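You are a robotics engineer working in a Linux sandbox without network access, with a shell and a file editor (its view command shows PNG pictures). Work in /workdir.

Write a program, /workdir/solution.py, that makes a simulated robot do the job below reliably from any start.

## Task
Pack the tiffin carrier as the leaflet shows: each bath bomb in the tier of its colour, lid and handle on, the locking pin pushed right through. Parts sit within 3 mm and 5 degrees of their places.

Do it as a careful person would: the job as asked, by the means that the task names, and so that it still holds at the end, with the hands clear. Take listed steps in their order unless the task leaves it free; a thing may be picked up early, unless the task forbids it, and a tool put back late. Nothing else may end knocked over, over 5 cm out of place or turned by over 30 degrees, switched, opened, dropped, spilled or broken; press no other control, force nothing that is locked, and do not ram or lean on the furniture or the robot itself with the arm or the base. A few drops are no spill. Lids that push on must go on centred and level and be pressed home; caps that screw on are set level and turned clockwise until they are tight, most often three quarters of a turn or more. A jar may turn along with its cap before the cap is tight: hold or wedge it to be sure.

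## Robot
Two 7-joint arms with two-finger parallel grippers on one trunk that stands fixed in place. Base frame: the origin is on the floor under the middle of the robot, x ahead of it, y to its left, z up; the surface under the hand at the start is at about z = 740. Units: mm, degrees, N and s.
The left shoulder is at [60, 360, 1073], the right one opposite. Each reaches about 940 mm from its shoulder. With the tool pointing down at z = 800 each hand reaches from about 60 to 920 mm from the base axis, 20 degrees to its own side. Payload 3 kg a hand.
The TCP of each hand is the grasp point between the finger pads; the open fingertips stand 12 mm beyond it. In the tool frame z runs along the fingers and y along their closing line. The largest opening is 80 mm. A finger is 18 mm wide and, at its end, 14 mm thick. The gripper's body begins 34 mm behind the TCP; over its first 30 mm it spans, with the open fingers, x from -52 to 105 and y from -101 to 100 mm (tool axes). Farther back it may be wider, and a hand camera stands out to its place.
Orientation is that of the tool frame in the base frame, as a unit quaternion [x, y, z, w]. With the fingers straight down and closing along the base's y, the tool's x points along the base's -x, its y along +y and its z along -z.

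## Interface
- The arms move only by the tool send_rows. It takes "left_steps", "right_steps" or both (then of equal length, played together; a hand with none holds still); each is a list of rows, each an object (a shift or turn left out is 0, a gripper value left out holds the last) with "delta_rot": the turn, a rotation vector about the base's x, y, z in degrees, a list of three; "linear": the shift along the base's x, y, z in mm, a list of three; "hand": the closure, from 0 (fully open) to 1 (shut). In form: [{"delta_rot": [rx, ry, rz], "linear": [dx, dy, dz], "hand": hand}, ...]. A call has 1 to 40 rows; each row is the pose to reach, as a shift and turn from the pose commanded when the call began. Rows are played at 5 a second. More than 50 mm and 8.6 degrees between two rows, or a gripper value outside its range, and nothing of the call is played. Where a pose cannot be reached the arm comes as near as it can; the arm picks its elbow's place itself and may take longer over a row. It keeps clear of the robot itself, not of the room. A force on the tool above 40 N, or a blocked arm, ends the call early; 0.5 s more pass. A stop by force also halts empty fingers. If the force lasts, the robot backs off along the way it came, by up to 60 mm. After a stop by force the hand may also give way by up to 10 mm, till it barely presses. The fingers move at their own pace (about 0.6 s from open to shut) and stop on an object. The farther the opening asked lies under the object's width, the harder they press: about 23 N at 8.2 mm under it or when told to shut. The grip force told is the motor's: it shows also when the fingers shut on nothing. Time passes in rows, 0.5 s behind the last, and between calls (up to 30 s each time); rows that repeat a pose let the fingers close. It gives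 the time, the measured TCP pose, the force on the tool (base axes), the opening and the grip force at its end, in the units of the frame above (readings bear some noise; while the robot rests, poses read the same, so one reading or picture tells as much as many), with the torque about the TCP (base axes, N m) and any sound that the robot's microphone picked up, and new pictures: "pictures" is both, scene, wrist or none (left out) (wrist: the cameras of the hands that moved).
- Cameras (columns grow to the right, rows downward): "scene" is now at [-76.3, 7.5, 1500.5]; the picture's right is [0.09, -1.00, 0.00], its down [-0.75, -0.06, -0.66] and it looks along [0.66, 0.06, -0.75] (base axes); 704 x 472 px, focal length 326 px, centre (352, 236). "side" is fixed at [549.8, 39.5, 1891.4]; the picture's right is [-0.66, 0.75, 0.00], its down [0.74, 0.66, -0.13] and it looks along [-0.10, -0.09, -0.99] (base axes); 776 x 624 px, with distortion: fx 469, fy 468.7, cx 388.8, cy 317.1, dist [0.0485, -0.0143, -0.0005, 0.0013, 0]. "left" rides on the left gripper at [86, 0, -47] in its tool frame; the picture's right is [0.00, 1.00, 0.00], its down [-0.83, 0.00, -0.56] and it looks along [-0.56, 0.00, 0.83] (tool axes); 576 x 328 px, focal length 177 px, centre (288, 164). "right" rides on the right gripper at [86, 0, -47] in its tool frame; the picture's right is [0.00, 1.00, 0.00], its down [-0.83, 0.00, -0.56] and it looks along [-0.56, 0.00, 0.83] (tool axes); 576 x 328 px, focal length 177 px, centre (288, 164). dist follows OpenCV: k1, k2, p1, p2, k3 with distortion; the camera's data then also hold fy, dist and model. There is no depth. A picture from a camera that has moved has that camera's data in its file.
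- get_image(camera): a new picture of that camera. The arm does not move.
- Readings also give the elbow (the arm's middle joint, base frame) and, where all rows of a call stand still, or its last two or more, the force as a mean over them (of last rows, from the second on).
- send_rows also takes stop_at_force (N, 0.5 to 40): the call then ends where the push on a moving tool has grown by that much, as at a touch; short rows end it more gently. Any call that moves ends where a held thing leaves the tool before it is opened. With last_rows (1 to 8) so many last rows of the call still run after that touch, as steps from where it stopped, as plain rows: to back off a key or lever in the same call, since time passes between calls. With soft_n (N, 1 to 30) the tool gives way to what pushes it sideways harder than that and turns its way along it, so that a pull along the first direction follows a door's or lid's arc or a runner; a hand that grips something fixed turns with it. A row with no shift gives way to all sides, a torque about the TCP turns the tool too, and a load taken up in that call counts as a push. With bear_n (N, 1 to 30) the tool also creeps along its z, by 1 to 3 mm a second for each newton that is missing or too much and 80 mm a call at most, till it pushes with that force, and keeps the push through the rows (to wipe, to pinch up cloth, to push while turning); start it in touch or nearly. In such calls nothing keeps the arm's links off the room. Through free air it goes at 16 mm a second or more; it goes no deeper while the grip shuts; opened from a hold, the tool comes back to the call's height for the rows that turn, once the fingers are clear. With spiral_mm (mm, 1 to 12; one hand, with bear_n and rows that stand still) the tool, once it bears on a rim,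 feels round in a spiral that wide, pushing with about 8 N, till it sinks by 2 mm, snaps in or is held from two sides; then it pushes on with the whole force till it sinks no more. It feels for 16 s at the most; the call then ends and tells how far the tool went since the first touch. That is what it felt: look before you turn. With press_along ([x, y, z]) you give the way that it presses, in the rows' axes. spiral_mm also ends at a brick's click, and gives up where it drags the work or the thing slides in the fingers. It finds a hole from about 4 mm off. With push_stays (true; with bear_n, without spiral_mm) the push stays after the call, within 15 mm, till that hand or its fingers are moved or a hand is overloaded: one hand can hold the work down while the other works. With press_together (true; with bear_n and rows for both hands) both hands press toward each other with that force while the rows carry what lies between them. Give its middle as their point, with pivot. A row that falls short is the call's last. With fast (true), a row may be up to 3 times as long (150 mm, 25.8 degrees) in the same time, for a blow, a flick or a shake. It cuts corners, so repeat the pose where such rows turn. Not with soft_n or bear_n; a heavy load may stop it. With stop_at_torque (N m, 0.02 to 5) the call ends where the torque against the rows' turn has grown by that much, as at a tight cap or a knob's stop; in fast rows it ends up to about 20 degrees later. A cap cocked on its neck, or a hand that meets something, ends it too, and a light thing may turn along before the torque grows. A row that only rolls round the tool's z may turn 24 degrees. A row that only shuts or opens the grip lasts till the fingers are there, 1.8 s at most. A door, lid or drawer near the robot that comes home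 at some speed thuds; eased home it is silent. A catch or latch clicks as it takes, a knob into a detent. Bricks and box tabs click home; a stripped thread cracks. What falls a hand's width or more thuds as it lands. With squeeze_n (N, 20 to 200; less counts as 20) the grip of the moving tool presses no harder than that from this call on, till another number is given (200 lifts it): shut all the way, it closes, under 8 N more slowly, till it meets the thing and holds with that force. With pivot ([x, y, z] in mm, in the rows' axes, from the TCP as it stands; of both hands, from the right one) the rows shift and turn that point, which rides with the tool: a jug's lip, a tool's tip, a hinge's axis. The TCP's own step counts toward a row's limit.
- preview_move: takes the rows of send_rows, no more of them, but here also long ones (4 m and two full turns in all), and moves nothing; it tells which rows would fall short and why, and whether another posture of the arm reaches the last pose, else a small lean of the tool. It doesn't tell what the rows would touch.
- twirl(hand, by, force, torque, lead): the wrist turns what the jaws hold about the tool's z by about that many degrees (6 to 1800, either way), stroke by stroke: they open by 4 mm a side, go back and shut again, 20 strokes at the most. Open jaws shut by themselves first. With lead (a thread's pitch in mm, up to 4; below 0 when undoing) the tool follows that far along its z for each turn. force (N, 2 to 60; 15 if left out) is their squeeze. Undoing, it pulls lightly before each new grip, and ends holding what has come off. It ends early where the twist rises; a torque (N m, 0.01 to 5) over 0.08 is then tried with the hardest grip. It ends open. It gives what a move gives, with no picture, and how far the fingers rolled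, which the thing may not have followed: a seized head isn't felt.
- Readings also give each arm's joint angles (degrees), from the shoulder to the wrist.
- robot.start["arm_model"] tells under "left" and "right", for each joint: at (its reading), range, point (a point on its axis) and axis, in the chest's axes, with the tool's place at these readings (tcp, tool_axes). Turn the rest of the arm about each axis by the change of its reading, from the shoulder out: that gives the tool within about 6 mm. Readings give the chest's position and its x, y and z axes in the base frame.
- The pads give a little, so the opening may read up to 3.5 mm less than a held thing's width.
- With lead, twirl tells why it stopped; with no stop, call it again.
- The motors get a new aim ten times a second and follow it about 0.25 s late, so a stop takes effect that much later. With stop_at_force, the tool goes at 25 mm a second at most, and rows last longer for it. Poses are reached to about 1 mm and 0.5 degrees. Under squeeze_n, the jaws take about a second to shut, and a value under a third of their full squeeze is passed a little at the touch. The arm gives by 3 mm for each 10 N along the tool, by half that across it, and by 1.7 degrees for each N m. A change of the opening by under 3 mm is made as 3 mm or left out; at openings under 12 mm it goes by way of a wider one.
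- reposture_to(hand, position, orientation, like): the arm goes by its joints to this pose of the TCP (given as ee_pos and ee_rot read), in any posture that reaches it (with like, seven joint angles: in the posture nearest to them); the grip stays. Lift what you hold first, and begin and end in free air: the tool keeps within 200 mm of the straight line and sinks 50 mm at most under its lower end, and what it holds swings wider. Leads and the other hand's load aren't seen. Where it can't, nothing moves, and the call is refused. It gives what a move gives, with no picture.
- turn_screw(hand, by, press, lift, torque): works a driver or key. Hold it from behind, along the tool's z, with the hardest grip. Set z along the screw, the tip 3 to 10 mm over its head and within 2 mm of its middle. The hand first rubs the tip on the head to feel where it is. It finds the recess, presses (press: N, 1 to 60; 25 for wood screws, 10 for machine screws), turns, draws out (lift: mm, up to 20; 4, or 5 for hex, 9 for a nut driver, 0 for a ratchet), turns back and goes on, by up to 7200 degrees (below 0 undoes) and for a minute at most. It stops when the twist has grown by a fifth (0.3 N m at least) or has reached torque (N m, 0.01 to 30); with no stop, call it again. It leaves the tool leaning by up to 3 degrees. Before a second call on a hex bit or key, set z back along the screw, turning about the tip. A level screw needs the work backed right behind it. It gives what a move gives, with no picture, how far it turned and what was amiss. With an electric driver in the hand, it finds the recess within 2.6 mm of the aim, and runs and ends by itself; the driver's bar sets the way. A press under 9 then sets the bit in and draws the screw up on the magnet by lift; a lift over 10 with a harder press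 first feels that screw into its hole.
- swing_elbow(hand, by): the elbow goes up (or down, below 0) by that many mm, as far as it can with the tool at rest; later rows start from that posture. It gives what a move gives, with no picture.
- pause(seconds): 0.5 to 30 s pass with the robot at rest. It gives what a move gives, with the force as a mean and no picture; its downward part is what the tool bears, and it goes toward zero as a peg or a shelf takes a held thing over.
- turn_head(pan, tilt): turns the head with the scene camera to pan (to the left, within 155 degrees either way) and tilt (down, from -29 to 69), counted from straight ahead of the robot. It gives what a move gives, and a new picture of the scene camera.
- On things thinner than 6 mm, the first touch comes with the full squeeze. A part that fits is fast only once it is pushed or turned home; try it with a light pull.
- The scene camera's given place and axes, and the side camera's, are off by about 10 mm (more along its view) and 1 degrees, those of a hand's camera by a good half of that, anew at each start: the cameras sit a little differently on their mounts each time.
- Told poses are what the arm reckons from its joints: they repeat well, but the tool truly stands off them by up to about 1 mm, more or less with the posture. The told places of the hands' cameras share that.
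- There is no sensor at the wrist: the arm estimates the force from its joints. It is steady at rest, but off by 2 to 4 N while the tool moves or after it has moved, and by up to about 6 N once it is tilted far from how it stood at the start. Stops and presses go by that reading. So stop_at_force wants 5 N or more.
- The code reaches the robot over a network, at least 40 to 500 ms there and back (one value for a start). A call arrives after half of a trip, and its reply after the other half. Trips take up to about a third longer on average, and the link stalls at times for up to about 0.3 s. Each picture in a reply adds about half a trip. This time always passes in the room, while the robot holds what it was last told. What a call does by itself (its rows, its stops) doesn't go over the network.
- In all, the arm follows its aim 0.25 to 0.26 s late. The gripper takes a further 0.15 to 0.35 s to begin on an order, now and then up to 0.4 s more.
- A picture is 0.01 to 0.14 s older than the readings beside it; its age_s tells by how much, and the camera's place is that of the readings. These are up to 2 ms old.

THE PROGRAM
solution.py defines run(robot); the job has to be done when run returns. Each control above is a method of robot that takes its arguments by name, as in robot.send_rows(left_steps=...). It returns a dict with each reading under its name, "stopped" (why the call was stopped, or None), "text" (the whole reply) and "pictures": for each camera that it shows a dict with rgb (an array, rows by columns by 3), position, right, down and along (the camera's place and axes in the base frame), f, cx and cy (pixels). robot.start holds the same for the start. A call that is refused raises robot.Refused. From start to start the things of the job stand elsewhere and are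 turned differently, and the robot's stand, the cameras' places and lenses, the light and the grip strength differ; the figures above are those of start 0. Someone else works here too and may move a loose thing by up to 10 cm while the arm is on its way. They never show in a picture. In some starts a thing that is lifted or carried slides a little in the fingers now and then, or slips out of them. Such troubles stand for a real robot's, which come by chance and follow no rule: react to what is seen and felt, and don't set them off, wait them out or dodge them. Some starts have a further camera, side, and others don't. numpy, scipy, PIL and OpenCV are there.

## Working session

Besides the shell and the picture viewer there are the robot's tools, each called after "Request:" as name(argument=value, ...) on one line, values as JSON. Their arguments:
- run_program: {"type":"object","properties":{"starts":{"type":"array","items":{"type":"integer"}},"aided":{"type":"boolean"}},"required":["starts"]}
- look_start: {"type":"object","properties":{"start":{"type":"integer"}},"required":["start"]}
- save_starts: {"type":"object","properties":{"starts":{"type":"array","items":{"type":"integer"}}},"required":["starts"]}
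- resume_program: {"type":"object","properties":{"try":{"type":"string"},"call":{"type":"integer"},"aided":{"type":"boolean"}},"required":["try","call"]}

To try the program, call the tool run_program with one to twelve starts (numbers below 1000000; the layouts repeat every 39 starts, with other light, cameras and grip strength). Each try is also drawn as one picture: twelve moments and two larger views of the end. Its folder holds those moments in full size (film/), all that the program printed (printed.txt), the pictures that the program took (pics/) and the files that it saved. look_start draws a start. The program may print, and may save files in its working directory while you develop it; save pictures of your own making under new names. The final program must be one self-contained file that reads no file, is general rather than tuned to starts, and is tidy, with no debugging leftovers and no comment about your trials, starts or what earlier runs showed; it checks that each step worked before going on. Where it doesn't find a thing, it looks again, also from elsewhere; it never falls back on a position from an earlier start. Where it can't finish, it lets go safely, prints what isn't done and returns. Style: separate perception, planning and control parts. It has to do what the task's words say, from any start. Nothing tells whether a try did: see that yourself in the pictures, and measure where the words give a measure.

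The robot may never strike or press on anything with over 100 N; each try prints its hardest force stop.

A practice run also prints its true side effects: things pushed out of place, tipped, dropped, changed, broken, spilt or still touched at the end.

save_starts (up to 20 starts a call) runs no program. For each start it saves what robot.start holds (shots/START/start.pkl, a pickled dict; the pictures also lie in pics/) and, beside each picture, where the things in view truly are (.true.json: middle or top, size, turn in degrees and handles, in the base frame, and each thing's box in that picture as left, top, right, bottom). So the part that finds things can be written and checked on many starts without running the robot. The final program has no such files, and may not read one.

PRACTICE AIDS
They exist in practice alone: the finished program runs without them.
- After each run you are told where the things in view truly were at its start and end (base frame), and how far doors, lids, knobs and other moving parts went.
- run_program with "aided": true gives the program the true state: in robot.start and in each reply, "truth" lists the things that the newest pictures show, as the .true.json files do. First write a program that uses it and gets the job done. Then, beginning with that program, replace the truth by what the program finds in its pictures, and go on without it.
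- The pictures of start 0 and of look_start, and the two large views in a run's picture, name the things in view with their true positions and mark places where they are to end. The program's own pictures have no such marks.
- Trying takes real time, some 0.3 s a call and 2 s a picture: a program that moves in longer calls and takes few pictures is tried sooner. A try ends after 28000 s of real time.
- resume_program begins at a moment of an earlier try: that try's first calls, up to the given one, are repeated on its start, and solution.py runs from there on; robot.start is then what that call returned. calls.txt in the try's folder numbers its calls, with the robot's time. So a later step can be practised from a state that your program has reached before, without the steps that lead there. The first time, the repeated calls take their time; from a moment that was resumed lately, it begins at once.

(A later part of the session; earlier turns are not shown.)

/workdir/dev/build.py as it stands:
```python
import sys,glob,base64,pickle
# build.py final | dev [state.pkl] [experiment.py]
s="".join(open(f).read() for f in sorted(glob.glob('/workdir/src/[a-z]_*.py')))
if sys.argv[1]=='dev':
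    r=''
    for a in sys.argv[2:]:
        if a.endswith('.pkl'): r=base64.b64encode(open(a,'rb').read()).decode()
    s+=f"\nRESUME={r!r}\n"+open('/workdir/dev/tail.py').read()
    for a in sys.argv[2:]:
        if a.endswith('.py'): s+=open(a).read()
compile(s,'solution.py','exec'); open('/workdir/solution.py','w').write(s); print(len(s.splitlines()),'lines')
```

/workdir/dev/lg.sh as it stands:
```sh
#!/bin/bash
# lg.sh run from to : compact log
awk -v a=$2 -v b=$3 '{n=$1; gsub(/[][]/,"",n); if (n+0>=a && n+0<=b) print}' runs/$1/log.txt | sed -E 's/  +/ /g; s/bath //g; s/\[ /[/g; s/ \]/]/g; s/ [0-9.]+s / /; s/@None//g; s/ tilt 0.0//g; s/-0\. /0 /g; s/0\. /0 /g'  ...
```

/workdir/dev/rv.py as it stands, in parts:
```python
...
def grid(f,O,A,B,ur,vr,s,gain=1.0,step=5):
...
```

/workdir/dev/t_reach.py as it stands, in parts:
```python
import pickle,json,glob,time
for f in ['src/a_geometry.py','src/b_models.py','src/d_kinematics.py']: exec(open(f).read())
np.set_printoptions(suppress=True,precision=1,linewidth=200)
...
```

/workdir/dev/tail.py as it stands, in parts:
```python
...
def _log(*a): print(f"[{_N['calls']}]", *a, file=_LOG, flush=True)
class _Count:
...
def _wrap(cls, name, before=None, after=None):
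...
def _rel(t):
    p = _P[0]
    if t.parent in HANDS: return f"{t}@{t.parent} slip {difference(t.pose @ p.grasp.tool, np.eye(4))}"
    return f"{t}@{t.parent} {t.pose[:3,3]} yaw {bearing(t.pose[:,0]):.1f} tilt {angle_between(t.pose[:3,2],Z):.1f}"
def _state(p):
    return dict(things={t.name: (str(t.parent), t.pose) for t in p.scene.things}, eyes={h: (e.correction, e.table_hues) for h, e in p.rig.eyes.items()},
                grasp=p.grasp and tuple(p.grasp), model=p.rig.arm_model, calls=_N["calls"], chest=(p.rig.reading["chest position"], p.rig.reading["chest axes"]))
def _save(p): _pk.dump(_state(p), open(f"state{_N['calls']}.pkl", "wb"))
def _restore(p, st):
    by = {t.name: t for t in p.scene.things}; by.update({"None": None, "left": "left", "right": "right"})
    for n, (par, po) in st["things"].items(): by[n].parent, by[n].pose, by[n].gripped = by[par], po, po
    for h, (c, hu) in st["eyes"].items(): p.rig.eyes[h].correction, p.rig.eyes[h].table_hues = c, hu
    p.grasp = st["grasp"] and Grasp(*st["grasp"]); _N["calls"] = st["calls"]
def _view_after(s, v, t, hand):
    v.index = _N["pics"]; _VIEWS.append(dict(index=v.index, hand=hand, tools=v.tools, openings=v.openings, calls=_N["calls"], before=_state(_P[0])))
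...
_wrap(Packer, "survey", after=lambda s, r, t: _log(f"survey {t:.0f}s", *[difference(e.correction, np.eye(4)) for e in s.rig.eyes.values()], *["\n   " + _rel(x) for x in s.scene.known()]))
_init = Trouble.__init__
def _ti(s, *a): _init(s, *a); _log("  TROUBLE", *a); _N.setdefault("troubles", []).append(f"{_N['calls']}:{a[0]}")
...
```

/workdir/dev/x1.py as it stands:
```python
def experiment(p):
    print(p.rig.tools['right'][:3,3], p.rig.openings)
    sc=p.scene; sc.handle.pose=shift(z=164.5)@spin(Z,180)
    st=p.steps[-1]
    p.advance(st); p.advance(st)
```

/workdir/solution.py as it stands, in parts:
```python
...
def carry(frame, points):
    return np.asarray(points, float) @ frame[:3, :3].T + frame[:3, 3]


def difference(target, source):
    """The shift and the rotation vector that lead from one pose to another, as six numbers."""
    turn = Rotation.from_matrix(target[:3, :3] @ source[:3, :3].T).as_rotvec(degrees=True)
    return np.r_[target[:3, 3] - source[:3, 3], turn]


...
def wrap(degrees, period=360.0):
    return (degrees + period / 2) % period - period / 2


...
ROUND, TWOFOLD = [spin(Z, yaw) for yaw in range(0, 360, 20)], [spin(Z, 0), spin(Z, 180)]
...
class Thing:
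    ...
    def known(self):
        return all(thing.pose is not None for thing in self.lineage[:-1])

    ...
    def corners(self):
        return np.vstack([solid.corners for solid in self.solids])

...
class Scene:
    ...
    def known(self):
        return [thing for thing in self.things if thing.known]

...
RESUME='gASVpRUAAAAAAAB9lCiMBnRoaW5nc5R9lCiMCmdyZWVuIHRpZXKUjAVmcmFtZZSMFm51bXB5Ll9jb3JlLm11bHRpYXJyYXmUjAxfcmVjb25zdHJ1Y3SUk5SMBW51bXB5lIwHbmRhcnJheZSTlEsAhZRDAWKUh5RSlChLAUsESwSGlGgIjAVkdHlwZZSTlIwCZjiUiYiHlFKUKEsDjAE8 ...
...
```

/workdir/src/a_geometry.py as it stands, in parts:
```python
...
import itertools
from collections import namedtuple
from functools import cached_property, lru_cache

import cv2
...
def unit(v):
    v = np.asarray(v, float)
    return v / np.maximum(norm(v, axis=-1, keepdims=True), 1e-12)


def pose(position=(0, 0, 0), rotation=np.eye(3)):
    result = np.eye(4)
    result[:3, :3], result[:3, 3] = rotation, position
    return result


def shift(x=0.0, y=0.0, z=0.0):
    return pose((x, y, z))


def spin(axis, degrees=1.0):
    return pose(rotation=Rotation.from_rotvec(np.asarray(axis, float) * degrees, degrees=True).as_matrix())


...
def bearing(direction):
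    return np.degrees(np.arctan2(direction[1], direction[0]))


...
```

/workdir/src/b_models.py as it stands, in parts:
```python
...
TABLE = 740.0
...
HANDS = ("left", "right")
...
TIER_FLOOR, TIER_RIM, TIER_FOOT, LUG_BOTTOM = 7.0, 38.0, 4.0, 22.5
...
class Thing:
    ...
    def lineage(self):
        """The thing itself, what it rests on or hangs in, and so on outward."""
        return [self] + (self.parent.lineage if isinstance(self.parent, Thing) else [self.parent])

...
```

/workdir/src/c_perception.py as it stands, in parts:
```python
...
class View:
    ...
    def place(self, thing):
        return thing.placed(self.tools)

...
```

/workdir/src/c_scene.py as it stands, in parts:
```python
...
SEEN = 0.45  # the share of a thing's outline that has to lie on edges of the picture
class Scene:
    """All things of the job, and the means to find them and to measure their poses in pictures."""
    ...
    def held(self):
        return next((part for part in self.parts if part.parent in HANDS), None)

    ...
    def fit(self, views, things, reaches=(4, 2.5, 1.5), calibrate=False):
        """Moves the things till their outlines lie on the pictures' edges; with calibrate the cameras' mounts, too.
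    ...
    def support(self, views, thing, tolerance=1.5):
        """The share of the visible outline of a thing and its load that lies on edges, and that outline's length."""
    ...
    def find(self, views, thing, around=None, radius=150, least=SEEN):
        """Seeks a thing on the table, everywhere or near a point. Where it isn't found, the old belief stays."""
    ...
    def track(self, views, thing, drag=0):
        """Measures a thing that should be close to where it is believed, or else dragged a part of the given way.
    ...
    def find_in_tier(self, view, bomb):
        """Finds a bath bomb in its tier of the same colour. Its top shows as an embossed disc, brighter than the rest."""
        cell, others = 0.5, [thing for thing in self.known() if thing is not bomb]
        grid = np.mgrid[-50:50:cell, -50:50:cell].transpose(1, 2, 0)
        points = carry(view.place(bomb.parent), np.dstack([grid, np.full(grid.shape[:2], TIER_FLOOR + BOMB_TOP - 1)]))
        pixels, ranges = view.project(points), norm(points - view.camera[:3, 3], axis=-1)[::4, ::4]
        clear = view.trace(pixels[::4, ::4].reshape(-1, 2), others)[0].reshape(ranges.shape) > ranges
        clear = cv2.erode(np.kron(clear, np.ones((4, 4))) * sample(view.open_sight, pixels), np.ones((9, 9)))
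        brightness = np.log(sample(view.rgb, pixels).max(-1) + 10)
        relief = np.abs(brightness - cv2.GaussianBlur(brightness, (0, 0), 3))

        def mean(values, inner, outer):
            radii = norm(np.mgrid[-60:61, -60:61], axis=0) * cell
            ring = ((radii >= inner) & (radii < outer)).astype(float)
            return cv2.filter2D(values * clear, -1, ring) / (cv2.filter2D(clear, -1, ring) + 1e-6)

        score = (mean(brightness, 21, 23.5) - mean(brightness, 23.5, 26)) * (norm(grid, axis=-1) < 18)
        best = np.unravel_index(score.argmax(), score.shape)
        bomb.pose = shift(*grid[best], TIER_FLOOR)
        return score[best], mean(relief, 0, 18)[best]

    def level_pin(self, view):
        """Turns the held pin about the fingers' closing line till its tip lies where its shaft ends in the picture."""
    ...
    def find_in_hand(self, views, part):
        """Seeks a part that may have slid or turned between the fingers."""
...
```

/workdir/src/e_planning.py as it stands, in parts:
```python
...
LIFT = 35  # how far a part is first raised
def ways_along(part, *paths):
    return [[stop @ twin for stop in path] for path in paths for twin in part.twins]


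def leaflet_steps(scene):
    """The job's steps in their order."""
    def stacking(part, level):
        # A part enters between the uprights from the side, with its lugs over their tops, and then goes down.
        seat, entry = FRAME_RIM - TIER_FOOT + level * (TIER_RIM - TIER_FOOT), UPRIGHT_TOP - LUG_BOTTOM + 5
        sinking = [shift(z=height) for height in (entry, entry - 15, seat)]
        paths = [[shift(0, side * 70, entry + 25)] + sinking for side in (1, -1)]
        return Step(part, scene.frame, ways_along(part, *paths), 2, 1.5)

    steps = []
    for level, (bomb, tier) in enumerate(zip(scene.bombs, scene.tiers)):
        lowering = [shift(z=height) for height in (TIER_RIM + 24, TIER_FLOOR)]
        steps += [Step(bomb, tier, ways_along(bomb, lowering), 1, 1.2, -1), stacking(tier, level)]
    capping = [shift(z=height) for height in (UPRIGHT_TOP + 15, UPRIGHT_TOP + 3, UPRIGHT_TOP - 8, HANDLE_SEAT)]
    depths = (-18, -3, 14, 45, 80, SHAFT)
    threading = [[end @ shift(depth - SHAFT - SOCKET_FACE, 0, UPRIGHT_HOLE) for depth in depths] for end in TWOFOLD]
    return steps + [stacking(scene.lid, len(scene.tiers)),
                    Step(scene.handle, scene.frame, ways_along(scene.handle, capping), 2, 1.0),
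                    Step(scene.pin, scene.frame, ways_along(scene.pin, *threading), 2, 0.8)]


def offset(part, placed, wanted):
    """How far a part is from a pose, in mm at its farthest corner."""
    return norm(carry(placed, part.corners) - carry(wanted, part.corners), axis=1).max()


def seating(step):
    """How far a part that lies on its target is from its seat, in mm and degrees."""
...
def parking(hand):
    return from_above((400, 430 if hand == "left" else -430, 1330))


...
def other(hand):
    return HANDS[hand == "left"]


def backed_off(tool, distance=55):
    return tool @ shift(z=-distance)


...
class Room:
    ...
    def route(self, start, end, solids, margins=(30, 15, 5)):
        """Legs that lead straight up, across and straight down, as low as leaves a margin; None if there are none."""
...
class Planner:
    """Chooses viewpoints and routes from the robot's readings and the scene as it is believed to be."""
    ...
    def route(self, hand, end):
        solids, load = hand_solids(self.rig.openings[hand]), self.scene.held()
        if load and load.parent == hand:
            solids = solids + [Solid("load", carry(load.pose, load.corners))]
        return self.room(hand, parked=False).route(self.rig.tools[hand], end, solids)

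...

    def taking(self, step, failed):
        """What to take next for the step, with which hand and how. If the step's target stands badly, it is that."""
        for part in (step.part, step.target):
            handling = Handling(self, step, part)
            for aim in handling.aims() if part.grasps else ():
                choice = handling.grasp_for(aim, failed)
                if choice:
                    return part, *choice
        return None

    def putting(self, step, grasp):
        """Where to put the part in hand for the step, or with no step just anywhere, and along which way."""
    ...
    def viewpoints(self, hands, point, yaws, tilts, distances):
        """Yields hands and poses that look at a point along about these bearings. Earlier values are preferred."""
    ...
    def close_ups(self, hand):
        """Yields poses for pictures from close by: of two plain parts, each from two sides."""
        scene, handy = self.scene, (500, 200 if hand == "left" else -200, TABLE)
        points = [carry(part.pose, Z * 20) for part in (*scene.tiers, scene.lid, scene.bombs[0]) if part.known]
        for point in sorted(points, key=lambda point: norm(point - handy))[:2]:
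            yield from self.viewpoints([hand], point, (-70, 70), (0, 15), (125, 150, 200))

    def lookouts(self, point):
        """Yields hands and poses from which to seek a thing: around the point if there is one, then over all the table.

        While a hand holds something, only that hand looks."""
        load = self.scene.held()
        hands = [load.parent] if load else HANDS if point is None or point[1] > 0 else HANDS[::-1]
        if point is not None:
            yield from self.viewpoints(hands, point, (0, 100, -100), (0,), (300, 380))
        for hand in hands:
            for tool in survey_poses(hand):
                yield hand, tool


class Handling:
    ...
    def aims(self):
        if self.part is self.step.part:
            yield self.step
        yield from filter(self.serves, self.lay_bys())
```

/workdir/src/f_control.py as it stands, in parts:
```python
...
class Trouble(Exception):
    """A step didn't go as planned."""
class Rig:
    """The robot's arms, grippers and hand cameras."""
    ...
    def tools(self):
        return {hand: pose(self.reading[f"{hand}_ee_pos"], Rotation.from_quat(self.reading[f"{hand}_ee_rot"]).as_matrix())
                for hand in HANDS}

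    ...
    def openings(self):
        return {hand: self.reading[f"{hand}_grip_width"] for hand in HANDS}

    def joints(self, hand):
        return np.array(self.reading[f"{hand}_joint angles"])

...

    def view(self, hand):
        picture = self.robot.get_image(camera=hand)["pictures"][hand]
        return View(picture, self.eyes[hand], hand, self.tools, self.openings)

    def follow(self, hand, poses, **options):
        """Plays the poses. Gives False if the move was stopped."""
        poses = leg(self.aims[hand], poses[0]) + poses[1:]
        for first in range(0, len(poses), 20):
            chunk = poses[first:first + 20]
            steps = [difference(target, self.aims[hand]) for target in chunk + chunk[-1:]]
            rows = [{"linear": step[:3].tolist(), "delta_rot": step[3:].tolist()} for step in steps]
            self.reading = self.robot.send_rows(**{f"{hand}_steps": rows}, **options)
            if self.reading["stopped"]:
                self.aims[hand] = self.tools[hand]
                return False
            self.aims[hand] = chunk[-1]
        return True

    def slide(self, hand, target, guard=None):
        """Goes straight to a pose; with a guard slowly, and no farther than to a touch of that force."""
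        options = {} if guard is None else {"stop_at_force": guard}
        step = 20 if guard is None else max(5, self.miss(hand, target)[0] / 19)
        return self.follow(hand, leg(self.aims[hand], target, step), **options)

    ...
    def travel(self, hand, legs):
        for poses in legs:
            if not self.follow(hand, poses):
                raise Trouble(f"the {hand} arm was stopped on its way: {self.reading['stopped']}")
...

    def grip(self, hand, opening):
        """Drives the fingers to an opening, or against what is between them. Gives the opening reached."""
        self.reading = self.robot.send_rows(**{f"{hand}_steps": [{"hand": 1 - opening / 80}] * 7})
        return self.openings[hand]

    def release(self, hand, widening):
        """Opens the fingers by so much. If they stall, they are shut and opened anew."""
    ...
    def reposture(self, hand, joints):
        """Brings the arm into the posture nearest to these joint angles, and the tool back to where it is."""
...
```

View /workdir/start0/pics/000_scene.png

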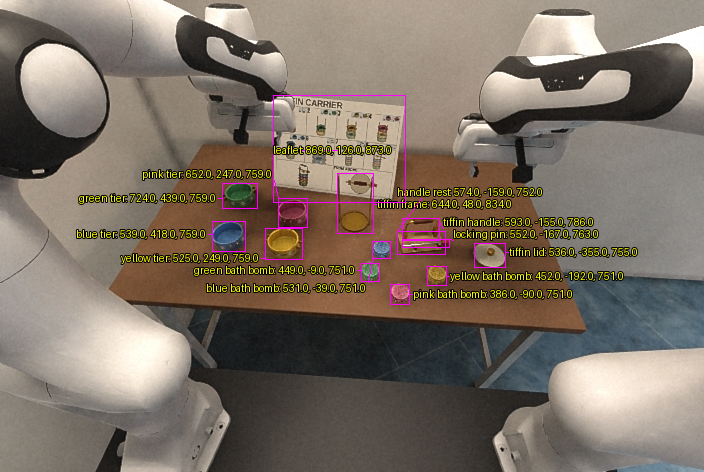

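```bash
cd /workdir; cat shots/0/pics/*scene.true.json | head -c 3500; echo; ls runs/022_start0 | head -40; dev/lg.sh 023_start0 0 1000 | head -60; cat dev/t_plan.py
```

```text
{"time_s": 0.0, "things": [{"name": "tiffin frame", "centre": [644.0, 48.0, 834.0], "size": [99.0, 88.0, 188.0], "yaw": 86.0, "tilt": 0, "foot_top_z": [740.0, 928.0], "box": [337, 173, 373, 233]}, {"name": "green tier", "centre": [724.0, 439.0, 759.0], "size": [108.0, 88.0, 38.0], "yaw": -61.0, "tilt": 0, "foot_top_z": [740.0, 778.0], "box": [222, 183, 257, 208]}, {"name": "green bath bomb", "centre": [449.0, -9.0, 751.0], "size": [49.0, 49.0, 22.0], "yaw": -10.0, "tilt": 0, "foot_top_z": [740.0, 762.0], "box": [361, 263, 379, 281]}, {"name": "yellow tier", "centre": [525.0, 249.0, 759.0], "size": [108.0, 88.0, 38.0], "yaw": -100.0, "tilt": 0, "foot_top_z": [740.0, 778.0], "box": [265, 228, 302, 259]}, {"name": "yellow bath bomb", "centre": [452.0, -192.0, 751.0], "size": [49.0, 49.0, 22.0], "yaw": 158.0, "tilt": 0, "foot_top_z": [740.0, 762.0], "box": [427, 266, 446, 285]}, {"name": "pink tier", "centre": [652.0, 247.0, 759.0], "size": [108.0, 88.0, 38.0], "yaw": 175.0, "tilt": 0, "foot_top_z": [740.0, 778.0], "box": [278, 198, 307, 227]}, {"name": "pink bath bomb", "centre": [386.0, -90.0, 751.0], "size": [49.0, 49.0, 22.0], "yaw": -137.0, "tilt": 0, "foot_top_z": [740.0, 762.0], "box": [390, 284, 409, 304]}, {"name": "blue tier", "centre": [539.0, 418.0, 759.0], "size": [108.0, 88.0, 38.0], "yaw": -142.0, "tilt": 0, "foot_top_z": [740.0, 778.0], "box": [212, 221, 245, 251]}, {"name": "blue bath bomb", "centre": [531.0, -39.0, 751.0], "size": [49.0, 49.0, 22.0], "yaw": -112.0, "tilt": 0, "foot_top_z": [740.0, 762.0], "box": [372, 241, 390, 258]}, {"name": "tiffin lid", "centre": [536.0, -355.0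, 755.0], "size": [88.0, 88.0, 30.0], "yaw": 97.0, "tilt": 0, "foot_top_z": [740.0, 770.0], "box": [474, 243, 505, 267]}, {"name": "tiffin handle", "centre": [593.0, -155.0, 786.0], "size": [106.0, 21.0, 76.0], "yaw": -79.0, "tilt": 0, "foot_top_z": [748.0, 824.0], "box": [402, 218, 439, 240]}, {"name": "locking pin", "centre": [552.0, -167.0, 763.0], "size": [139.0, 14.0, 14.0], "yaw": -79.0, "tilt": 0, "foot_top_z": [755.0, 770.0], "box": [402, 239, 449, 247]}, {"name": "handle rest", "centre": [574.0, -159.0, 752.0], "size": [130.0, 75.0, 24.0], "yaw": -79.0, "tilt": 0, "foot_top_z": [740.0, 764.0], "box": [397, 231, 445, 254]}, {"name": "leaflet", "centre": [869.0, 126.0, 873.0], "size": [420.0, 193.0, 265.0], "yaw": -97.0, "tilt": 0, "foot_top_z": [740.0, 1005.0], "box": [273, 95, 405, 202]}]}
calls.txt
film
film.png
log.txt
pics
printed.txt
solution.py
state110.pkl
state122.pkl
state133.pkl
state144.pkl
state161.pkl
state173.pkl
state186.pkl
state196.pkl
state211.pkl
state224.pkl
state240.pkl
state250.pkl
state268.pkl
state282.pkl
state298.pkl
state313.pkl
state323.pkl
state333.pkl
state352.pkl
state58.pkl
state71.pkl
state84.pkl
state94.pkl
views.pkl
[352] ADVANCE locking pin None []
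[353] grip right 28 -> 27.0 0.1
[353] route right [643. 48. 1029.] [643. 48. 1119.] [572. -267. 896.] [572. -267. 806.]
[360] go right [572. -267. 806.] [1.1 0.4] [1 30 -2 122 58 57 33] dq 15.0
[361] pic [1] locking pin [560.8 -215.3 762.7] yaw 101.3 tilt 0.9 sup 0.79/95
[363] pic [2] locking pin [560.8 -215.4 764.6] yaw 101.2 tilt 1.1 sup 0.74/122
[365] pic [3] locking pin [560.8 -215.2 763.5] yaw 101.0 tilt 1.1 sup 0.86/143
[367] grip right 0 -> 13.8 23.1
[369] pic [4] locking pin@right slip [-0.1 -0.1 0.2 -0.2 0 0.1] sup 0.91/121
[369] cpu 
[369] ADVANCE locking pin right []
[369] route right [563. -228. 805.] [625. -152. 1013.] [625. -152. 923.]
[371] go right [625. -152. 923.] [0.6 0.2] [9 19 3 121 65 47 57] dq 6.0
[372] grip left 80 -> 79.9 0.2
[372] route left [400 430 1330.] [456. 11. 1035.]
[376] go left [456. 11. 1035.] [0.4 0.6] [-24 -24 69 145 -4 17 47] dq 63.0
[376] align [-186. 0 12.5]
[378] pic [5, 6] locking pin@right slip [0.9 -0.1 -0.2 -0.5 -0.4 0.3] sup 0.72/158 | handle@frame [0.3 0.7 165.1] yaw -179.9 tilt 0.4 sup 0.49/114
[381] pic [7, 8] locking pin@right slip [0.5 -0.3 0.4 -0.5 -1.1 0.3] sup 0.75/154 | handle@frame [0.3 0.8 165.1] yaw -179.9 tilt 0.3 sup 0.48/114
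[384] pic [9, 10] locking pin@right slip [0.8 -0.1 0.6 -0.3 -0.2 0.2] sup 0.73/158 | handle@frame [0.3 1. 165.1] yaw -179.9 tilt 0.3 sup 0.49/115
[387] pic [11, 12] locking pin@right slip [0.4 -0.5 0.2 -0.5 -0.2 0.4] sup 0.75/157 | handle@frame [0.2 0.8 165.1] yaw -180.0 tilt 0.3 sup 0.49/114
[387] left [0.1 0.4 -0.3 0 0.5 -0.2]
[388] align [-175. 0 12.5]
[390] pic [13, 14] locking pin@right slip [0.3 -0.6 0.9 -0.5 -3.2 0.3] sup 0.70/152 | handle@frame [0.3 0.8 165.1] yaw 180.0 tilt 0.6 sup 0.52/117
[393] pic [15, 16] locking pin@right slip [0.1 -0.1 0.5 -0.5 -2.1 0.3] sup 0.71/152 | handle@frame [0.4 0.9 165.1] yaw -179.8 tilt 0.7 sup 0.53/117
[396] pic [17, 18] locking pin@right slip [-0.2 -0.3 1. -0.4 -3.9 0.2] sup 0.73/152 | handle@frame [0.2 0.9 165.1] yaw -179.9 tilt 0.7 sup 0.52/121
[399] pic [19, 20] locking pin@right slip [-0.6 0 1.1 -0.5 -5.1 0.2] sup 0.76/147 | handle@frame [0.3 1.1 165.] yaw -179.8 tilt 0.5 sup 0.50/120
[402] pic [21, 22] locking pin@right slip [-0.7 -0.1 1.2 -0.6 -5.3 0.3] sup 0.68/147 | handle@frame [0.3 1.1 165.1] yaw -179.9 tilt 0.6 sup 0.52/121
[402] left [-0.8 -0.6 0.5 0 -0.4 -0.3]
[405] pic [23, 24] locking pin@right slip [-1.7 -0.1 1.6 -0.2 -7.1 0.1] sup 0.72/131 | handle@frame [-9.1 -0.2 167.8] yaw -179.1 tilt 2.3 sup 0.48/121
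[405] TROUBLE the locking pin is caught
[407] File "solution.py", line 1443, in advance File "solution.py", line 1430, in deliver File "solution.py", line 1414, in place File "solution.py", line 1404, in insert
exec(open('/workdir/dev/common.py').read())
class R: pass
def from_truth(sc,s,flip=0):
    T=truth(s)
    for t in sc.things:
        tr=T.get(t.name)
        if tr is None: continue
        yaw=tr['yaw']+(180 if t is sc.pin else 0); rot=spin(Z,yaw)
        if t is sc.handle and tr['tilt']>45: rot=rot@spin(Z,180*flip)@spin(X,92.5)
        if t is sc.pin: rot=rot@spin(Y,tr['tilt'])
        mid=(t.corners.min(0)+t.corners.max(0))/2
        t.pose=pose(np.array(tr['centre'])-carry(rot,mid))@rot
        if not t.perches: t.pose[2,3]=TABLE
        else: t.pose[2,3]+=max(0,TABLE-carry(t.pose,t.corners)[:,2].min())
def setup(s,flip=0):
    r=R(); r.start=pickle.load(open(f'shots/{s}/start.pkl','rb')); rig=Rig(r); sc=Scene(); from_truth(sc,s,flip); return rig,sc,Planner(rig,sc)
def short(t): return t.name[0]+t.name.split()[-1][:3]
def plan_all(rig,sc,pl,only=None):
    o=[]
    for st in leaflet_steps(sc):
        t0=time.time(); tag=''
        if only is None or only(st):
          for k in range(3):
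            c=pl.taking(st,[])
            if not c: tag+=' **NONE**'; break
            part,h,g=c; t=part.placed(rig.tools)@g.tool; rig.reading=dict(rig.reading); rig.reading[h+'_ee_pos']=t[:3,3]; rig.reading[h+'_ee_rot']=Rotation.from_matrix(t[:3,:3]).as_quat()
            part.parent,part.pose=h,inv(g.tool); d=pl.putting(st,g)
            if not d: tag+=' **NOPUT**'; break
            part.parent,part.pose=d[0].target,d[1][-1]
            if d[0] is st: tag+=f' {h[0]}{g.cost:.0f}'*int(bool(tag) or g.cost>3.5); break
            tag+=f' via({short(part)},{h[0]}{g.cost:.0f})'
        dt=time.time()-t0
        if tag or dt>8: o.append(short(st.part)+tag+(f" {dt:.0f}s" if dt>8 else ''))
        st.part.parent,st.part.pose=st.target,st.ways[0][-1]
    return ' | '.join(o)
def disturb(sc,rng,t):
    others=KDTree(np.vstack([carry(x.pose,x.cloud)[::5,:2] for x in sc.known() if x is not t]))
    for _ in range(100):
        a=rng.uniform(0,6.28); d=rng.uniform(50,100); P=shift(d*np.cos(a),d*np.sin(a))@t.pose@spin(Z,rng.uniform(-20,20))
        if t.perches: P=shift(*P[:2,3],TABLE)@spin(Z,bearing(P[:,0]))@t.stances[0]
        if others.query(carry(P,t.cloud)[::5,:2])[0].min()>15 and P[0,3]>290: t.pose=P; return
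if 't_plan' in sys.argv[0]:
  for a in sys.argv[1:]:
    if 'r' in a:
        n=int(a[1:]); rng=np.random.default_rng(n); rig,sc,pl=setup(n%39); t=sc.frame if n%3==0 else sc.parts[rng.integers(12)]; disturb(sc,rng,t)
        r=plan_all(rig,sc,pl,lambda st: t in st[:2] or t is sc.frame)
        if r: print(a,t,t.placed(rig.tools)[:2,3].round() if t is sc.frame else '',r,flush=True)
    else:
        r=plan_all(*setup(int(a.strip('f')),'f' in a))
        if r: print(a,r,flush=True)
```

```bash
cd /workdir; cat > src/g_job.py <<'EOF'


# ======================================================================================
# The job
# ======================================================================================

GUARD = 8.0  # the force at which a move near other things ends
MOVED = 12.0  # a thing that is this far from where it was expected calls for a new plan
CAUGHT = 4.5  # a guided part that stays this far behind the hand has caught on something
SEATED = (2.6, 3.5)  # mm and degrees
ATTEMPTS = 14  # for each step


class Packer:
    """Works through the steps, and decides each move from what was last seen and felt."""

    def __init__(self, robot):
        self.rig, self.scene = Rig(robot), Scene()
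        self.planner, self.steps = Planner(self.rig, self.scene), leaflet_steps(self.scene)
        self.grasp = None  # by which the part in hand was taken
        self.failed_grasps = []
        self.astray = {}  # things that aren't where they were, each with the point around which to seek it

    # ---- Moving about

    def go(self, hand, tool):
        """Takes the hand to a pose. Gives False if there is no free way."""
        legs = self.planner.route(hand, tool)
        if legs:
            try:
                self.rig.travel(hand, legs)
            finally:
                self.check_hold()
        return bool(legs)

    def park(self, hand):
        if self.rig.miss(hand, parking(hand))[0] > 10 and self.go(hand, parking(hand)):
            posture = self.planner.posture(hand, parking(hand))
            if not self.scene.held() and np.abs(posture - self.rig.joints(hand)).max() > 35:
                self.rig.reposture(hand, posture)

    def visit(self, hand, tool):
        """Like go, with the other arm out of the way, and if need be by way of the hand's parking place."""
        self.park(other(hand))
        if self.go(hand, tool):
            return True
        self.park(hand)
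        return self.go(hand, tool)

    def placed(self, thing):
        return thing.placed(self.rig.tools)

    # ---- Looking

    def pictures(self, lookouts):
        """Yields a picture from each lookout that can be reached."""
        for hand, tool in lookouts:
            if self.visit(hand, tool):
                yield self.rig.view(hand)

    def survey(self):
        """Looks over the table with both hands, finds all things and learns how the cameras sit."""
        scene = self.scene
        for hand in HANDS:
            self.park(hand)
        views = list(self.pictures(self.planner.lookouts(None)))
        plain = [part for part in (*scene.tiers, *scene.bombs, scene.lid) if scene.find(views, part, least=0.15)]
        scene.fit(views, plain, (6, 4, 2.5, 2), calibrate=True)
        for thing in scene.things:
            if not scene.find(views, thing) and thing in scene.parts:
                self.astray[thing] = self.placed(thing)[:3, 3] if thing.known else None
        for hand in reversed(HANDS):
            views += self.pictures(self.planner.close_ups(hand))
        scene.fit(views, [part for part in scene.parts if part not in self.astray], (4, 2.5, 1.5), calibrate=True)

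    def seek(self, thing):
        """Looks for a thing from one place after another, till two pictures agree on it."""
        around, views = self.astray[thing], []
        for view in self.pictures(self.planner.lookouts(around)):
            views.append(view)
            if len(views) > 1 and self.scene.find(views[-6:], thing, around if len(views) < 5 else None):
                del self.astray[thing]
                return
        raise Trouble(f"the {thing} is nowhere to be seen")

    def lose(self, thing):
        """Notes that a thing has to be sought on the table."""
        last = self.placed(thing)
        self.astray[thing] = np.r_[last[:2, 3], TABLE]
        if thing.parent is not None:
            thing.parent, thing.pose = None, pose(self.astray[thing]) @ spin(Z, bearing(last[:, 0])) @ thing.stances[0]
        raise Trouble(f"the {thing} isn't where it was")

    def check_hold(self):
        load = self.scene.held()
        if load and not self.rig.holds(load.parent, self.grasp.width):
            self.lose(load)

    def measure(self, views, thing, drag=0):
        """Measures a thing. If it isn't where it was, it is sought close by."""
        scene = self.scene
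        if scene.track(views, thing, drag):
            return
        if thing.parent in HANDS:
            if not scene.find_in_hand(views, thing):
                raise Trouble(f"the {thing} can't be made out in the hand")
        else:
            lowest = thing.lineage[-2]
            if not scene.find(views[-1:], lowest, self.placed(lowest)[:3, 3]):
                self.lose(lowest)

    def check_neighbours(self, view):
        """Finds or notes the parts on the table that the picture doesn't show where they were."""
        for part in self.scene.parts:
            if part.known and part.parent is None and part not in self.astray:
                share, length = self.scene.support([view], part, 3)
                if length > 40 and share < SEEN / 2:
                    self.astray[part] = self.placed(part)[:3, 3]

    # ---- Taking

    def approach(self, part, hand, grasp):
        """Brings the open fingers around a part, and corrects their way by sight."""
        rig, expected, views = self.rig, self.placed(part), []
        standoff = backed_off(expected @ grasp.tool)
        rig.grip(hand, grasp.opening)
        if not self.visit(hand, standoff):
            self.failed_grasps.append(grasp)
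            raise Trouble(f"there is no free way to the {part}")
        for distance in (25, 0):
            views.append(rig.view(hand))
            self.measure(views, part)
            if offset(part, self.placed(part), expected) > MOVED:
                raise Trouble(f"the {part} has moved")
            if not rig.slide(hand, backed_off(self.placed(part) @ grasp.tool, distance), GUARD):
                self.failed_grasps.append(grasp)
                rig.slide(hand, standoff)
                raise Trouble(f"the hand met something on its way to the {part}")
        self.check_neighbours(views[0])

    def pick(self, step):
        rig, choice = self.rig, self.planner.taking(step, self.failed_grasps)
        if choice is None:
            self.lose(step.part.lineage[-2])
        part, hand, grasp = choice
        self.approach(part, hand, grasp)
        rig.grip(hand, 0)
        if not rig.holds(hand, grasp.width):
            self.failed_grasps.append(grasp)
            rig.grip(hand, grasp.opening)
            rig.slide(hand, backed_off(rig.aims[hand]))
            raise Trouble(f"the fingers missed the {part}")
        on_target = part.parent is not None
        self.grasp, part.parent = grasp, hand
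        part.pose = part.gripped = inv(grasp.tool)
        if on_target:
            self.withdraw(step)
        else:
            rig.slide(hand, shift(z=LIFT) @ rig.aims[hand])
        self.check_hold()
        self.measure([rig.view(hand)], part)

    # ---- Placing

    def compare(self, step, drag=0):
        """Measures the held part and its target in one picture, which it gives."""
        self.check_hold()
        view = self.rig.view(step.part.parent)
        if step.target:
            self.measure([view], step.target, drag)
        self.measure([view], step.part)
        return view

    def align(self, step, stop):
        """Brings the part, which is still free, to a stop of its way."""
        part, hand, rig = step.part, step.part.parent, self.rig
        for leeway in (1, 1, 1.2, 1.5, 2, 2):
            view = self.compare(step)
            if part is self.scene.pin and step.target:
                self.scene.level_pin(view)
            goal = self.planner.goal(step, stop)
            miss = offset(part, self.placed(part), goal)
            if miss < step.tolerance * leeway:
                return
            rig.aims[hand] = rig.tools[hand]
            if miss > MOVED or not rig.slide(hand, goal @ inv(part.pose), GUARD):
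                break
        raise Trouble(f"the {part} isn't over its place")

    def insert(self, step, way):
        """Takes the held part along its way, till it is on its seat or has slipped from the fingers toward it."""
        part, hand, rig, goal = step.part, step.part.parent, self.rig, partial(self.planner.goal, step)
        self.align(step, way[0])
        for stop in way[1:step.free]:
            rig.slide(hand, goal(stop) @ inv(part.pose), GUARD)
            self.align(step, stop)
        start, tool = goal(way[step.free - 1])[:3, 3], rig.aims[hand]
        strokes = [goal(stop)[:3, 3] - start for stop in way[step.free:]]
        forward = unit(strokes[-1])
        strokes[-1] += step.press * forward
        for stop, stroke, before in zip(way[step.free:], strokes, [0] + strokes):
            rig.slide(hand, pose(stroke) @ tool, GUARD)
            if not rig.holds(hand, self.grasp.width):
                return
            self.compare(step, (stroke - before) * (1, 1, 0))
            if (goal(stop) - self.placed(part))[:3, 3] @ forward > CAUGHT:
                raise Trouble(f"the {part} is caught")

    def withdraw(self, step):
        """Draws the held part straight back out of its target."""
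        hand = step.part.parent
        self.rig.slide(hand, pose(self.planner.way_out(step)) @ self.rig.aims[hand], 2 * GUARD)

    def let_go(self, step, seat):
        part, hand, rig = step.part, step.part.parent, self.rig
        rig.release(hand, self.grasp.release)
        tool = rig.aims[hand]
        if step.target in self.scene.tiers:  # there is so little room that the bomb or the tier may come along
            rig.slide(hand, backed_off(tool, 11))
            if rig.grip(hand, 40) > 44:
                rig.grip(hand, 0)
                raise Trouble(f"the {part} stayed in the fingers")
        part.parent, part.pose = step.target, seat
        rig.slide(hand, backed_off(tool))

    def inspect(self, step, hand):
        """Looks whether a part that was let go sits on its seat; in doubt also from other sides."""
        part, scene, seat, views = step.part, self.scene, step.part.pose, []
        lookouts = self.planner.side_views(hand, self.placed(part))
        for view in itertools.chain([self.rig.view(hand)], self.pictures(lookouts)):
            views.append(view)
            part.pose = seat
            self.measure(views, step.target)
            seen = scene.find_in_tier(view, part) if part in scene.bombs else scene.track(views, part)
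            if seen and self.done(step):
                part.pose = part.pose if part in scene.bombs else seat
                return
        if not seen:
            self.lose(part)

    def deliver(self, step):
        """Takes the held part to its seat, or else to a lay-by on the table; with no step, to any lay-by."""
        part, choice = self.scene.held(), self.planner.putting(step, self.grasp)
        aim, way = choice or self.planner.putting(None, self.grasp) or (None, None)
        hand = part.parent
        if not (way and self.visit(hand, self.planner.goal(aim, way[0]) @ inv(part.pose))):
            raise Trouble(f"there is no way to put the {part} down")
        try:
            self.insert(aim, way)
        except Trouble:
            if self.scene.held():
                self.withdraw(aim)
            raise
        self.let_go(aim, way[-1])
        if aim.target:
            self.inspect(aim, hand)
        else:
            self.measure([self.rig.view(hand)], part)

    # ---- The whole

    def done(self, step):
        return step.part.parent is step.target and (step.part in self.scene.bombs or (seating(step) < SEATED).all())

    def advance(self, step):
        load = self.scene.held()
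        sought = [thing for thing in self.astray if not load or thing is step.target]
        if sought:
            self.seek(sought[0])
        elif load:
            self.deliver(step if load in (step.part, step.target) else None)
        else:
            self.pick(step)

    def undone(self):
        return [step for step in self.steps if not self.done(step)]

    def work(self):
        self.survey()
        attempts = Counter()
        while self.undone() and attempts[self.undone()[0].part] < ATTEMPTS:
            step = self.undone()[0]
            attempts[step.part] += 1
            try:
                self.advance(step)
            except Trouble as trouble:
                print(f"Trying anew: {trouble}.")

    def finish(self):
        """Sets down what is still held, and takes both hands clear."""
        for _ in range(3):
            with suppress(Trouble):
                if self.scene.held():
                    self.deliver(None)
                for hand in HANDS:
                    self.park(hand)


def run(robot):
    packer = Packer(robot)
    try:
        packer.work()
    except Trouble as trouble:
        print(f"Giving up: {trouble}.")
    packer.finish()
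    for step in packer.undone():
        print(f"Not done: the {step.part} isn't in its place.")
EOF
python - <<'EOF'
import re
def sub(f,a,b):
    s=open(f).read(); assert s.count(a)==1,(f,a,s.count(a)); open(f,'w').write(s.replace(a,b))
sub('src/a_geometry.py',"from collections import namedtuple\nfrom functools import cached_property, lru_cache\n","from collections import Counter, namedtuple\nfrom contextlib import suppress\nfrom functools import cached_property, lru_cache, partial\n")
sub('src/c_scene.py',"""        bomb.pose = shift(*grid[best], TIER_FLOOR)
        return score[best], mean(relief, 0, 18)[best]
""","""        found = score[best] > 0.3 and mean(relief, 0, 18)[best] > 0.035
        if found:
            bomb.pose = shift(*grid[best], TIER_FLOOR)
        return found
""")
sub('src/e_planning.py',"ways_along(scene.pin, *threading), 2, 0.8)","ways_along(scene.pin, *threading), 1, 0.8)")
sub('src/e_planning.py','''    def taking(self, step, failed):''','''    def way_out(self, step):
        """The shift that draws the part straight back from its target, to some way behind its last free stop."""
        placed = step.part.placed(self.rig.tools)
        way = min(step.ways, key=lambda way: offset(step.part, placed, self.goal(step, way[-1])))
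        free, seat = (self.goal(step, way[index])[:3, 3] for index in (step.free - 1, -1))
        return unit(free - seat) * max(0, (free - placed[:3, 3]) @ unit(free - seat) + 11)

    def taking(self, step, failed):''')
sub('src/e_planning.py','''    def lookouts(self, point):''','''    def side_views(self, hand, placed):
        """Yields poses from which to look at a part's long sides, slantwise from above."""
        yaws = [bearing(placed[:, 0]) + turn for turn in (70, -70, 140, -140)]
        yield from itertools.islice(self.viewpoints([hand], placed[:3, 3], yaws, (10, 25, 0), (170, 210, 260)), 3)

    def lookouts(self, point):''')
sub('src/f_control.py','''    def view(self, hand):''','''    def holds(self, hand, width):
        """Whether the fingers press on something of about that width."""
        return self.reading[f"{hand}_grasp_force"] > 3 and abs(self.openings[hand] - width) < max(2.5, 0.4 * width)

    def send(self, hand, rows, **options):
        try:
            self.reading = self.robot.send_rows(**{f"{hand}_steps": rows}, **options)
        except self.robot.Refused as refusal:
            raise Trouble(f"a move was refused: {refusal}") from refusal

    def view(self, hand):''')
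sub('src/f_control.py','''            self.reading = self.robot.send_rows(**{f"{hand}_steps": rows}, **options)
            if self.reading["stopped"]:''','''            self.send(hand, rows, **options)
            if self.reading["stopped"]:''')
sub('src/f_control.py','''        self.reading = self.robot.send_rows(**{f"{hand}_steps": [{"hand": 1 - opening / 80}] * 7})
''','''        self.send(hand, [{"hand": 1 - opening / 80}] * 7)
''')
EOF
cat dev/t_bomb.py; ls runs/022_start0/pics | head -8; ls runs/022_start0/pics | wc -l; head -c 600 runs/022_start0/calls.txt; tail -3 runs/022_start0/calls.txt; cat runs/022_start0/printed.txt | head -20
```

```text
exec(open('/workdir/dev/show.py').read().split("if __name__")[0])
for i,n in ((27,'green'),(44,'yellow'),(61,'pink'),(79,'blue'),(37,'green'),(54,'yellow'),(71,'pink'),(90,'blue'),(28,'green'),(45,'yellow'),(62,'pink'),(80,'blue'),(31,'green'),(48,'yellow'),(65,'pink'),(83,'blue'),(25,'green'),(42,'yellow'),(59,'pink'),(76,'blue'),(16,'pink'),(17,'pink'),(18,'pink'),(19,'yellow'),(20,'yellow')):
    v,sc,_=load('022_start0',i,'after' if i>20 else 'before'); t=named(sc,n+'_tier'); b=named(sc,n+'_bomb'); was=b.parent; b.parent=t; b.pose=shift(z=7); r=sc.find_in_tier(v,b)
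    print(i,n,'EMPTY' if was is not t else '',np.round(r,3),b.pose[:2,3],end=' | ')
print()
p0=load('023_start0',4)[1].pin.pose
for i in (4,5,7,9,11,13,21):
    v,sc,_=load('023_start0',i,'after'); o=[]
    for tw in (0,5,-7):
        sc.pin.gripped=sc.pin.pose=spin(Y,tw)@p0; sc.track([v],sc.pin); r=sc.level_pin(v); o.append(f"{r} {(inv(p0)@sc.pin.pose@(119,0,0,1))[:3]-(119,0,0)}")
    print(i,*o)
000_left.json
000_left.png
000_right.json
000_right.png
000_scene.json
000_scene.png
000_side.json
000_side.png
250
1 3.3 s send_rows
2 6.2 s send_rows
3 8.9 s send_rows
4 9.1 s get_image
5 11.9 s send_rows
6 12.1 s get_image
7 15.6 s send_rows
8 15.8 s get_image
9 19.0 s send_rows
10 19.2 s get_image
11 23.0 s send_rows
12 23.2 s get_image
13 26.1 s send_rows
14 26.2 s get_image
15 30.0 s send_rows
16 32.1 s reposture_to
17 34.8 s send_rows
18 34.9 s get_image
19 37.8 s send_rows
20 37.9 s get_image
21 41.5 s send_rows
22 41.7 s get_image
23 44.9 s send_rows
24 45.1 s get_image
25 48.7 s send_rows
26 49.0 s get_image
27 51.8 s send_rows
28 52.9 s send_rows
29 53.1 s get_image
30 75.7 s send_rows
31 76.8 s 350 581.0 s send_rows
351 582.5 s send_rows
352 582.7 s get_image
EXC <run_path>.Trouble: gave up
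calls 352 pics 121 troubles ['296:the lid is caught', '323:the handle has moved', '352:no hand can take the handle', '352:no hand can take the handle', '352:no hand can take the handle', '352:gave up']
```

```bash
cd /workdir; python - <<'EOF'
def sub(f,a,b):
    s=open(f).read(); assert s.count(a)==1,(f,a,s.count(a)); open(f,'w').write(s.replace(a,b))
sub('src/g_job.py','''    def lose(self, thing):
        """Notes that a thing has to be sought on the table."""''','''    def lose(self, thing, why="isn't where it was"):
        """Notes that a thing has to be sought on the table."""''')
sub('src/g_job.py','''raise Trouble(f"the {thing} isn't where it was")''','''raise Trouble(f"the {thing} {why}")''')
sub('src/g_job.py','''            self.lose(load)
''','''            self.lose(load, "has left the fingers")
''')
sub('src/g_job.py','''self.lose(step.part.lineage[-2])''','''self.lose(step.part.lineage[-2], "can't be taken as it seems to lie")''')
s=open('dev/tail.py').read()
a=s.index('def _view_after'); b=s.index('_init = Trouble.__init__')
new='''def _truths():
    t = _N.get("truth") or []
    if isinstance(t, dict): t = t.get("things", list(t.values()))
    return {x["name"].replace("tiffin ", ""): x for x in t}
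def _err(t):
    x = _truths().get(t.name)
    if not x or not t.known: return ""
    P = _P[0].placed(t); c = carry(P, (t.corners.min(0) + t.corners.max(0)) / 2)
    return f" ERR {c - x['centre']}" + ("" if t.twins is ROUND else f" {wrap(bearing(P[:, 0]) - x['yaw'], 180):.1f}") + (f" T{x['tilt']}" if x["tilt"] else "")
_LAST = {}
def _view_after(s, v, t, hand):
    v.index = _N["pics"]; _VIEWS.append(dict(index=v.index, hand=hand, tools=v.tools, openings=v.openings, calls=_N["calls"], before=_state(_P[0]), truth=_truths()))
    by = {x.name: x for x in _P[0].scene.things}
    for n, x in _truths().items():
        th = by.get(n); now = np.array([*x["centre"], x["yaw"], x["tilt"]])
        if th is None or th.holder is not None or th.parent is not None: _LAST.pop(n, None); continue
        if n in _LAST and (norm(now[:3] - _LAST[n][:3]) > 4 or abs(wrap(now[3] - _LAST[n][3])) > 4):
            _log("  TRUEMOVE", n, _LAST[n], "->", now, "tool", v.tools[hand][:3, 3]); _N.setdefault("moves", []).append(f"{_N['calls']}:{n}:{norm(now[:3] - _LAST[n][:3]):.0f}")
        _LAST[n] = now
def _measure_after(s, r, t, views, x, drag=0):
    _log("    pic", [v.index for v in views], f"{_rel(x)} sup %.2f/%d" % s.scene.support(views, x) + _err(x))
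    for v in views: _VIEWS[v.index - 1]["after"] = _state(s)
def _slide_after(s, r, t, hand, target, guard=None):
    if guard: _log("    slide", r, "miss", difference(target, s.tools[hand]), "F", np.array(s.reading[hand + "_contact_force"]))
def _note(s, r, t, views, x, *a, **k): _VIEWS[(views[-1] if isinstance(views, list) else views).index - 1]["after"] = _state(_P[0])
_wrap(Rig, "view", after=_view_after)
_wrap(Rig, "slide", after=_slide_after)
_wrap(Rig, "grip", after=lambda s, r, t, h, o: _log("    grip", h, round(o, 1), "->", r, s.reading[h + "_grasp_force"]))
_wrap(Rig, "reposture", after=lambda s, r, t, h, j: _log("    reposture", h, s.joints(h)))
_wrap(Packer, "measure", after=_measure_after)
_wrap(Packer, "go", after=lambda s, r, t, h, tool: _log("  go" if r else "  NOROUTE", h, tool[:3, 3].round(), f"{t:.1f}s", s.rig.miss(h, tool), s.rig.joints(h).round().astype(int), "dq", np.abs(s.rig.joints(h) - s.planner.posture(h, tool)).max().round()))
_wrap(Packer, "advance", before=lambda s, st: (_save(s), _pk.dump(_VIEWS, open("views.pkl", "wb")), _log("ADVANCE", st.part, st.part.parent, list(s.astray))), after=lambda s, r, t, st: _log(f"  cpu {t:.0f}s", *([seating(st), _err(st.part)] if st.part.parent is st.target else [])))
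_wrap(Packer, "align", before=lambda s, st, stop, *a: _log("  align", stop[:3, 3]), after=lambda s, r, t, st, stop, *a: _log("    left", difference(s.planner.goal(st, stop), s.placed(st.part))))
_wrap(Packer, "compare", after=lambda s, r, t, st, drag=0: st.target and np.ndim(drag) and _log("    at", (inv(s.placed(st.target)) @ s.placed(st.part))[:3, 3]))
_wrap(Packer, "done", after=lambda s, r, t, st: None)
_wrap(Packer, "lose", before=lambda s, t, *a: _log("  LOSE", t, _truths().get(t.name)))
_wrap(Scene, "find_in_hand", after=lambda s, r, t, v, p: _log("    FIND_IN_HAND", p, r))
_wrap(Scene, "find", after=lambda s, r, t, v, x, *a, **k: _N.get("surveyed") and _log("    FIND", [w.index for w in v], x, r, _err(x)))
_wrap(Scene, "find_in_tier", after=lambda s, r, t, v, x: (_note(s, r, t, v, x), _log("    in_tier", v.index, r, x.pose[:2, 3], _err(x))))
_wrap(Scene, "level_pin", after=lambda s, r, t, v: (_note(s, r, t, v, 0), _log("    level", r, _rel(s.pin), _err(s.pin))))
_wrap(Scene, "track", after=lambda s, r, t, v, x, *a: isinstance(x.parent, Thing) and (_note(s, r, t, v, x), _log("    track", r, [w.index for w in v], _rel(x), "sup %.2f/%d" % s.support(v, x), _err(x))))
_wrap(Packer, "survey", after=lambda s, r, t: (_N.update(surveyed=1), _log(f"survey {t:.0f}s", *[difference(e.correction, np.eye(4)) for e in s.rig.eyes.values()], *["\\n   " + _rel(x) for x in s.scene.known()])))
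'''
s=s[:a]+new+s[b:]
a=s.index('def run(robot):')
s=s[:a]+'''_print = print
def print(*a): _log("  PRINT", *a) if not str(a[0]).startswith("Trying") else None
def run(robot):
    st = _pk.loads(_b64.b64decode(RESUME)) if RESUME else None
    r = _Count(robot)
    if st: r.start = dict(robot.start, arm_model=st["model"])
    if st and "left_ee_pos" not in r.start: r.start.update(robot.pause(seconds=0.5))
    p = Packer(r); _P.append(p)
    if st: _restore(p, st); p.survey = lambda: None; _N["surveyed"] = 1
    try:
        try: (experiment if "experiment" in globals() else Packer.work)(p)
        except Trouble: pass
        p.finish()
    except Exception: _log(_tb.format_exc()); _print("EXC", _tb.format_exc().splitlines()[-1][:150])
    _pk.dump(_VIEWS, open("views.pkl", "wb")); _save(p)
    _print("calls", _N["calls"], "pics", _N["pics"], "undone", [s.part for s in p.undone()][:2], "troubles", _N.get("troubles", [])[:8], "moves", _N.get("moves", [])[:5])
_wrap(Planner, "route", after=lambda s, r, t, h, e: r and _log("    route", h, s.rig.tools[h][:3, 3].round(), *[l[-1][:3, 3].round() for l in r]))
'''
open('dev/tail.py','w').write(s)
open('dev/x1.py','w').write('''def experiment(p):
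    sc=p.scene; sc.handle.pose=shift(z=164.5)@spin(Z,180); sc.lid.pose=p.steps[-3].ways[0][-1]
    for st in p.steps[:-1]:
        if st.part in sc.tiers: st.part.pose=min((w[-1] for w in st.ways),key=lambda w:offset(st.part,st.part.pose,w))
    _log(p.undone())
    global ATTEMPTS; ATTEMPTS=4
    p.work()
''')
EOF
python dev/build.py dev runs/022_start0/state352.pkl dev/x1.py; python -c "
exec(open('solution.py').read())"; rm -f log.txt
```

```text
1766 lines
```

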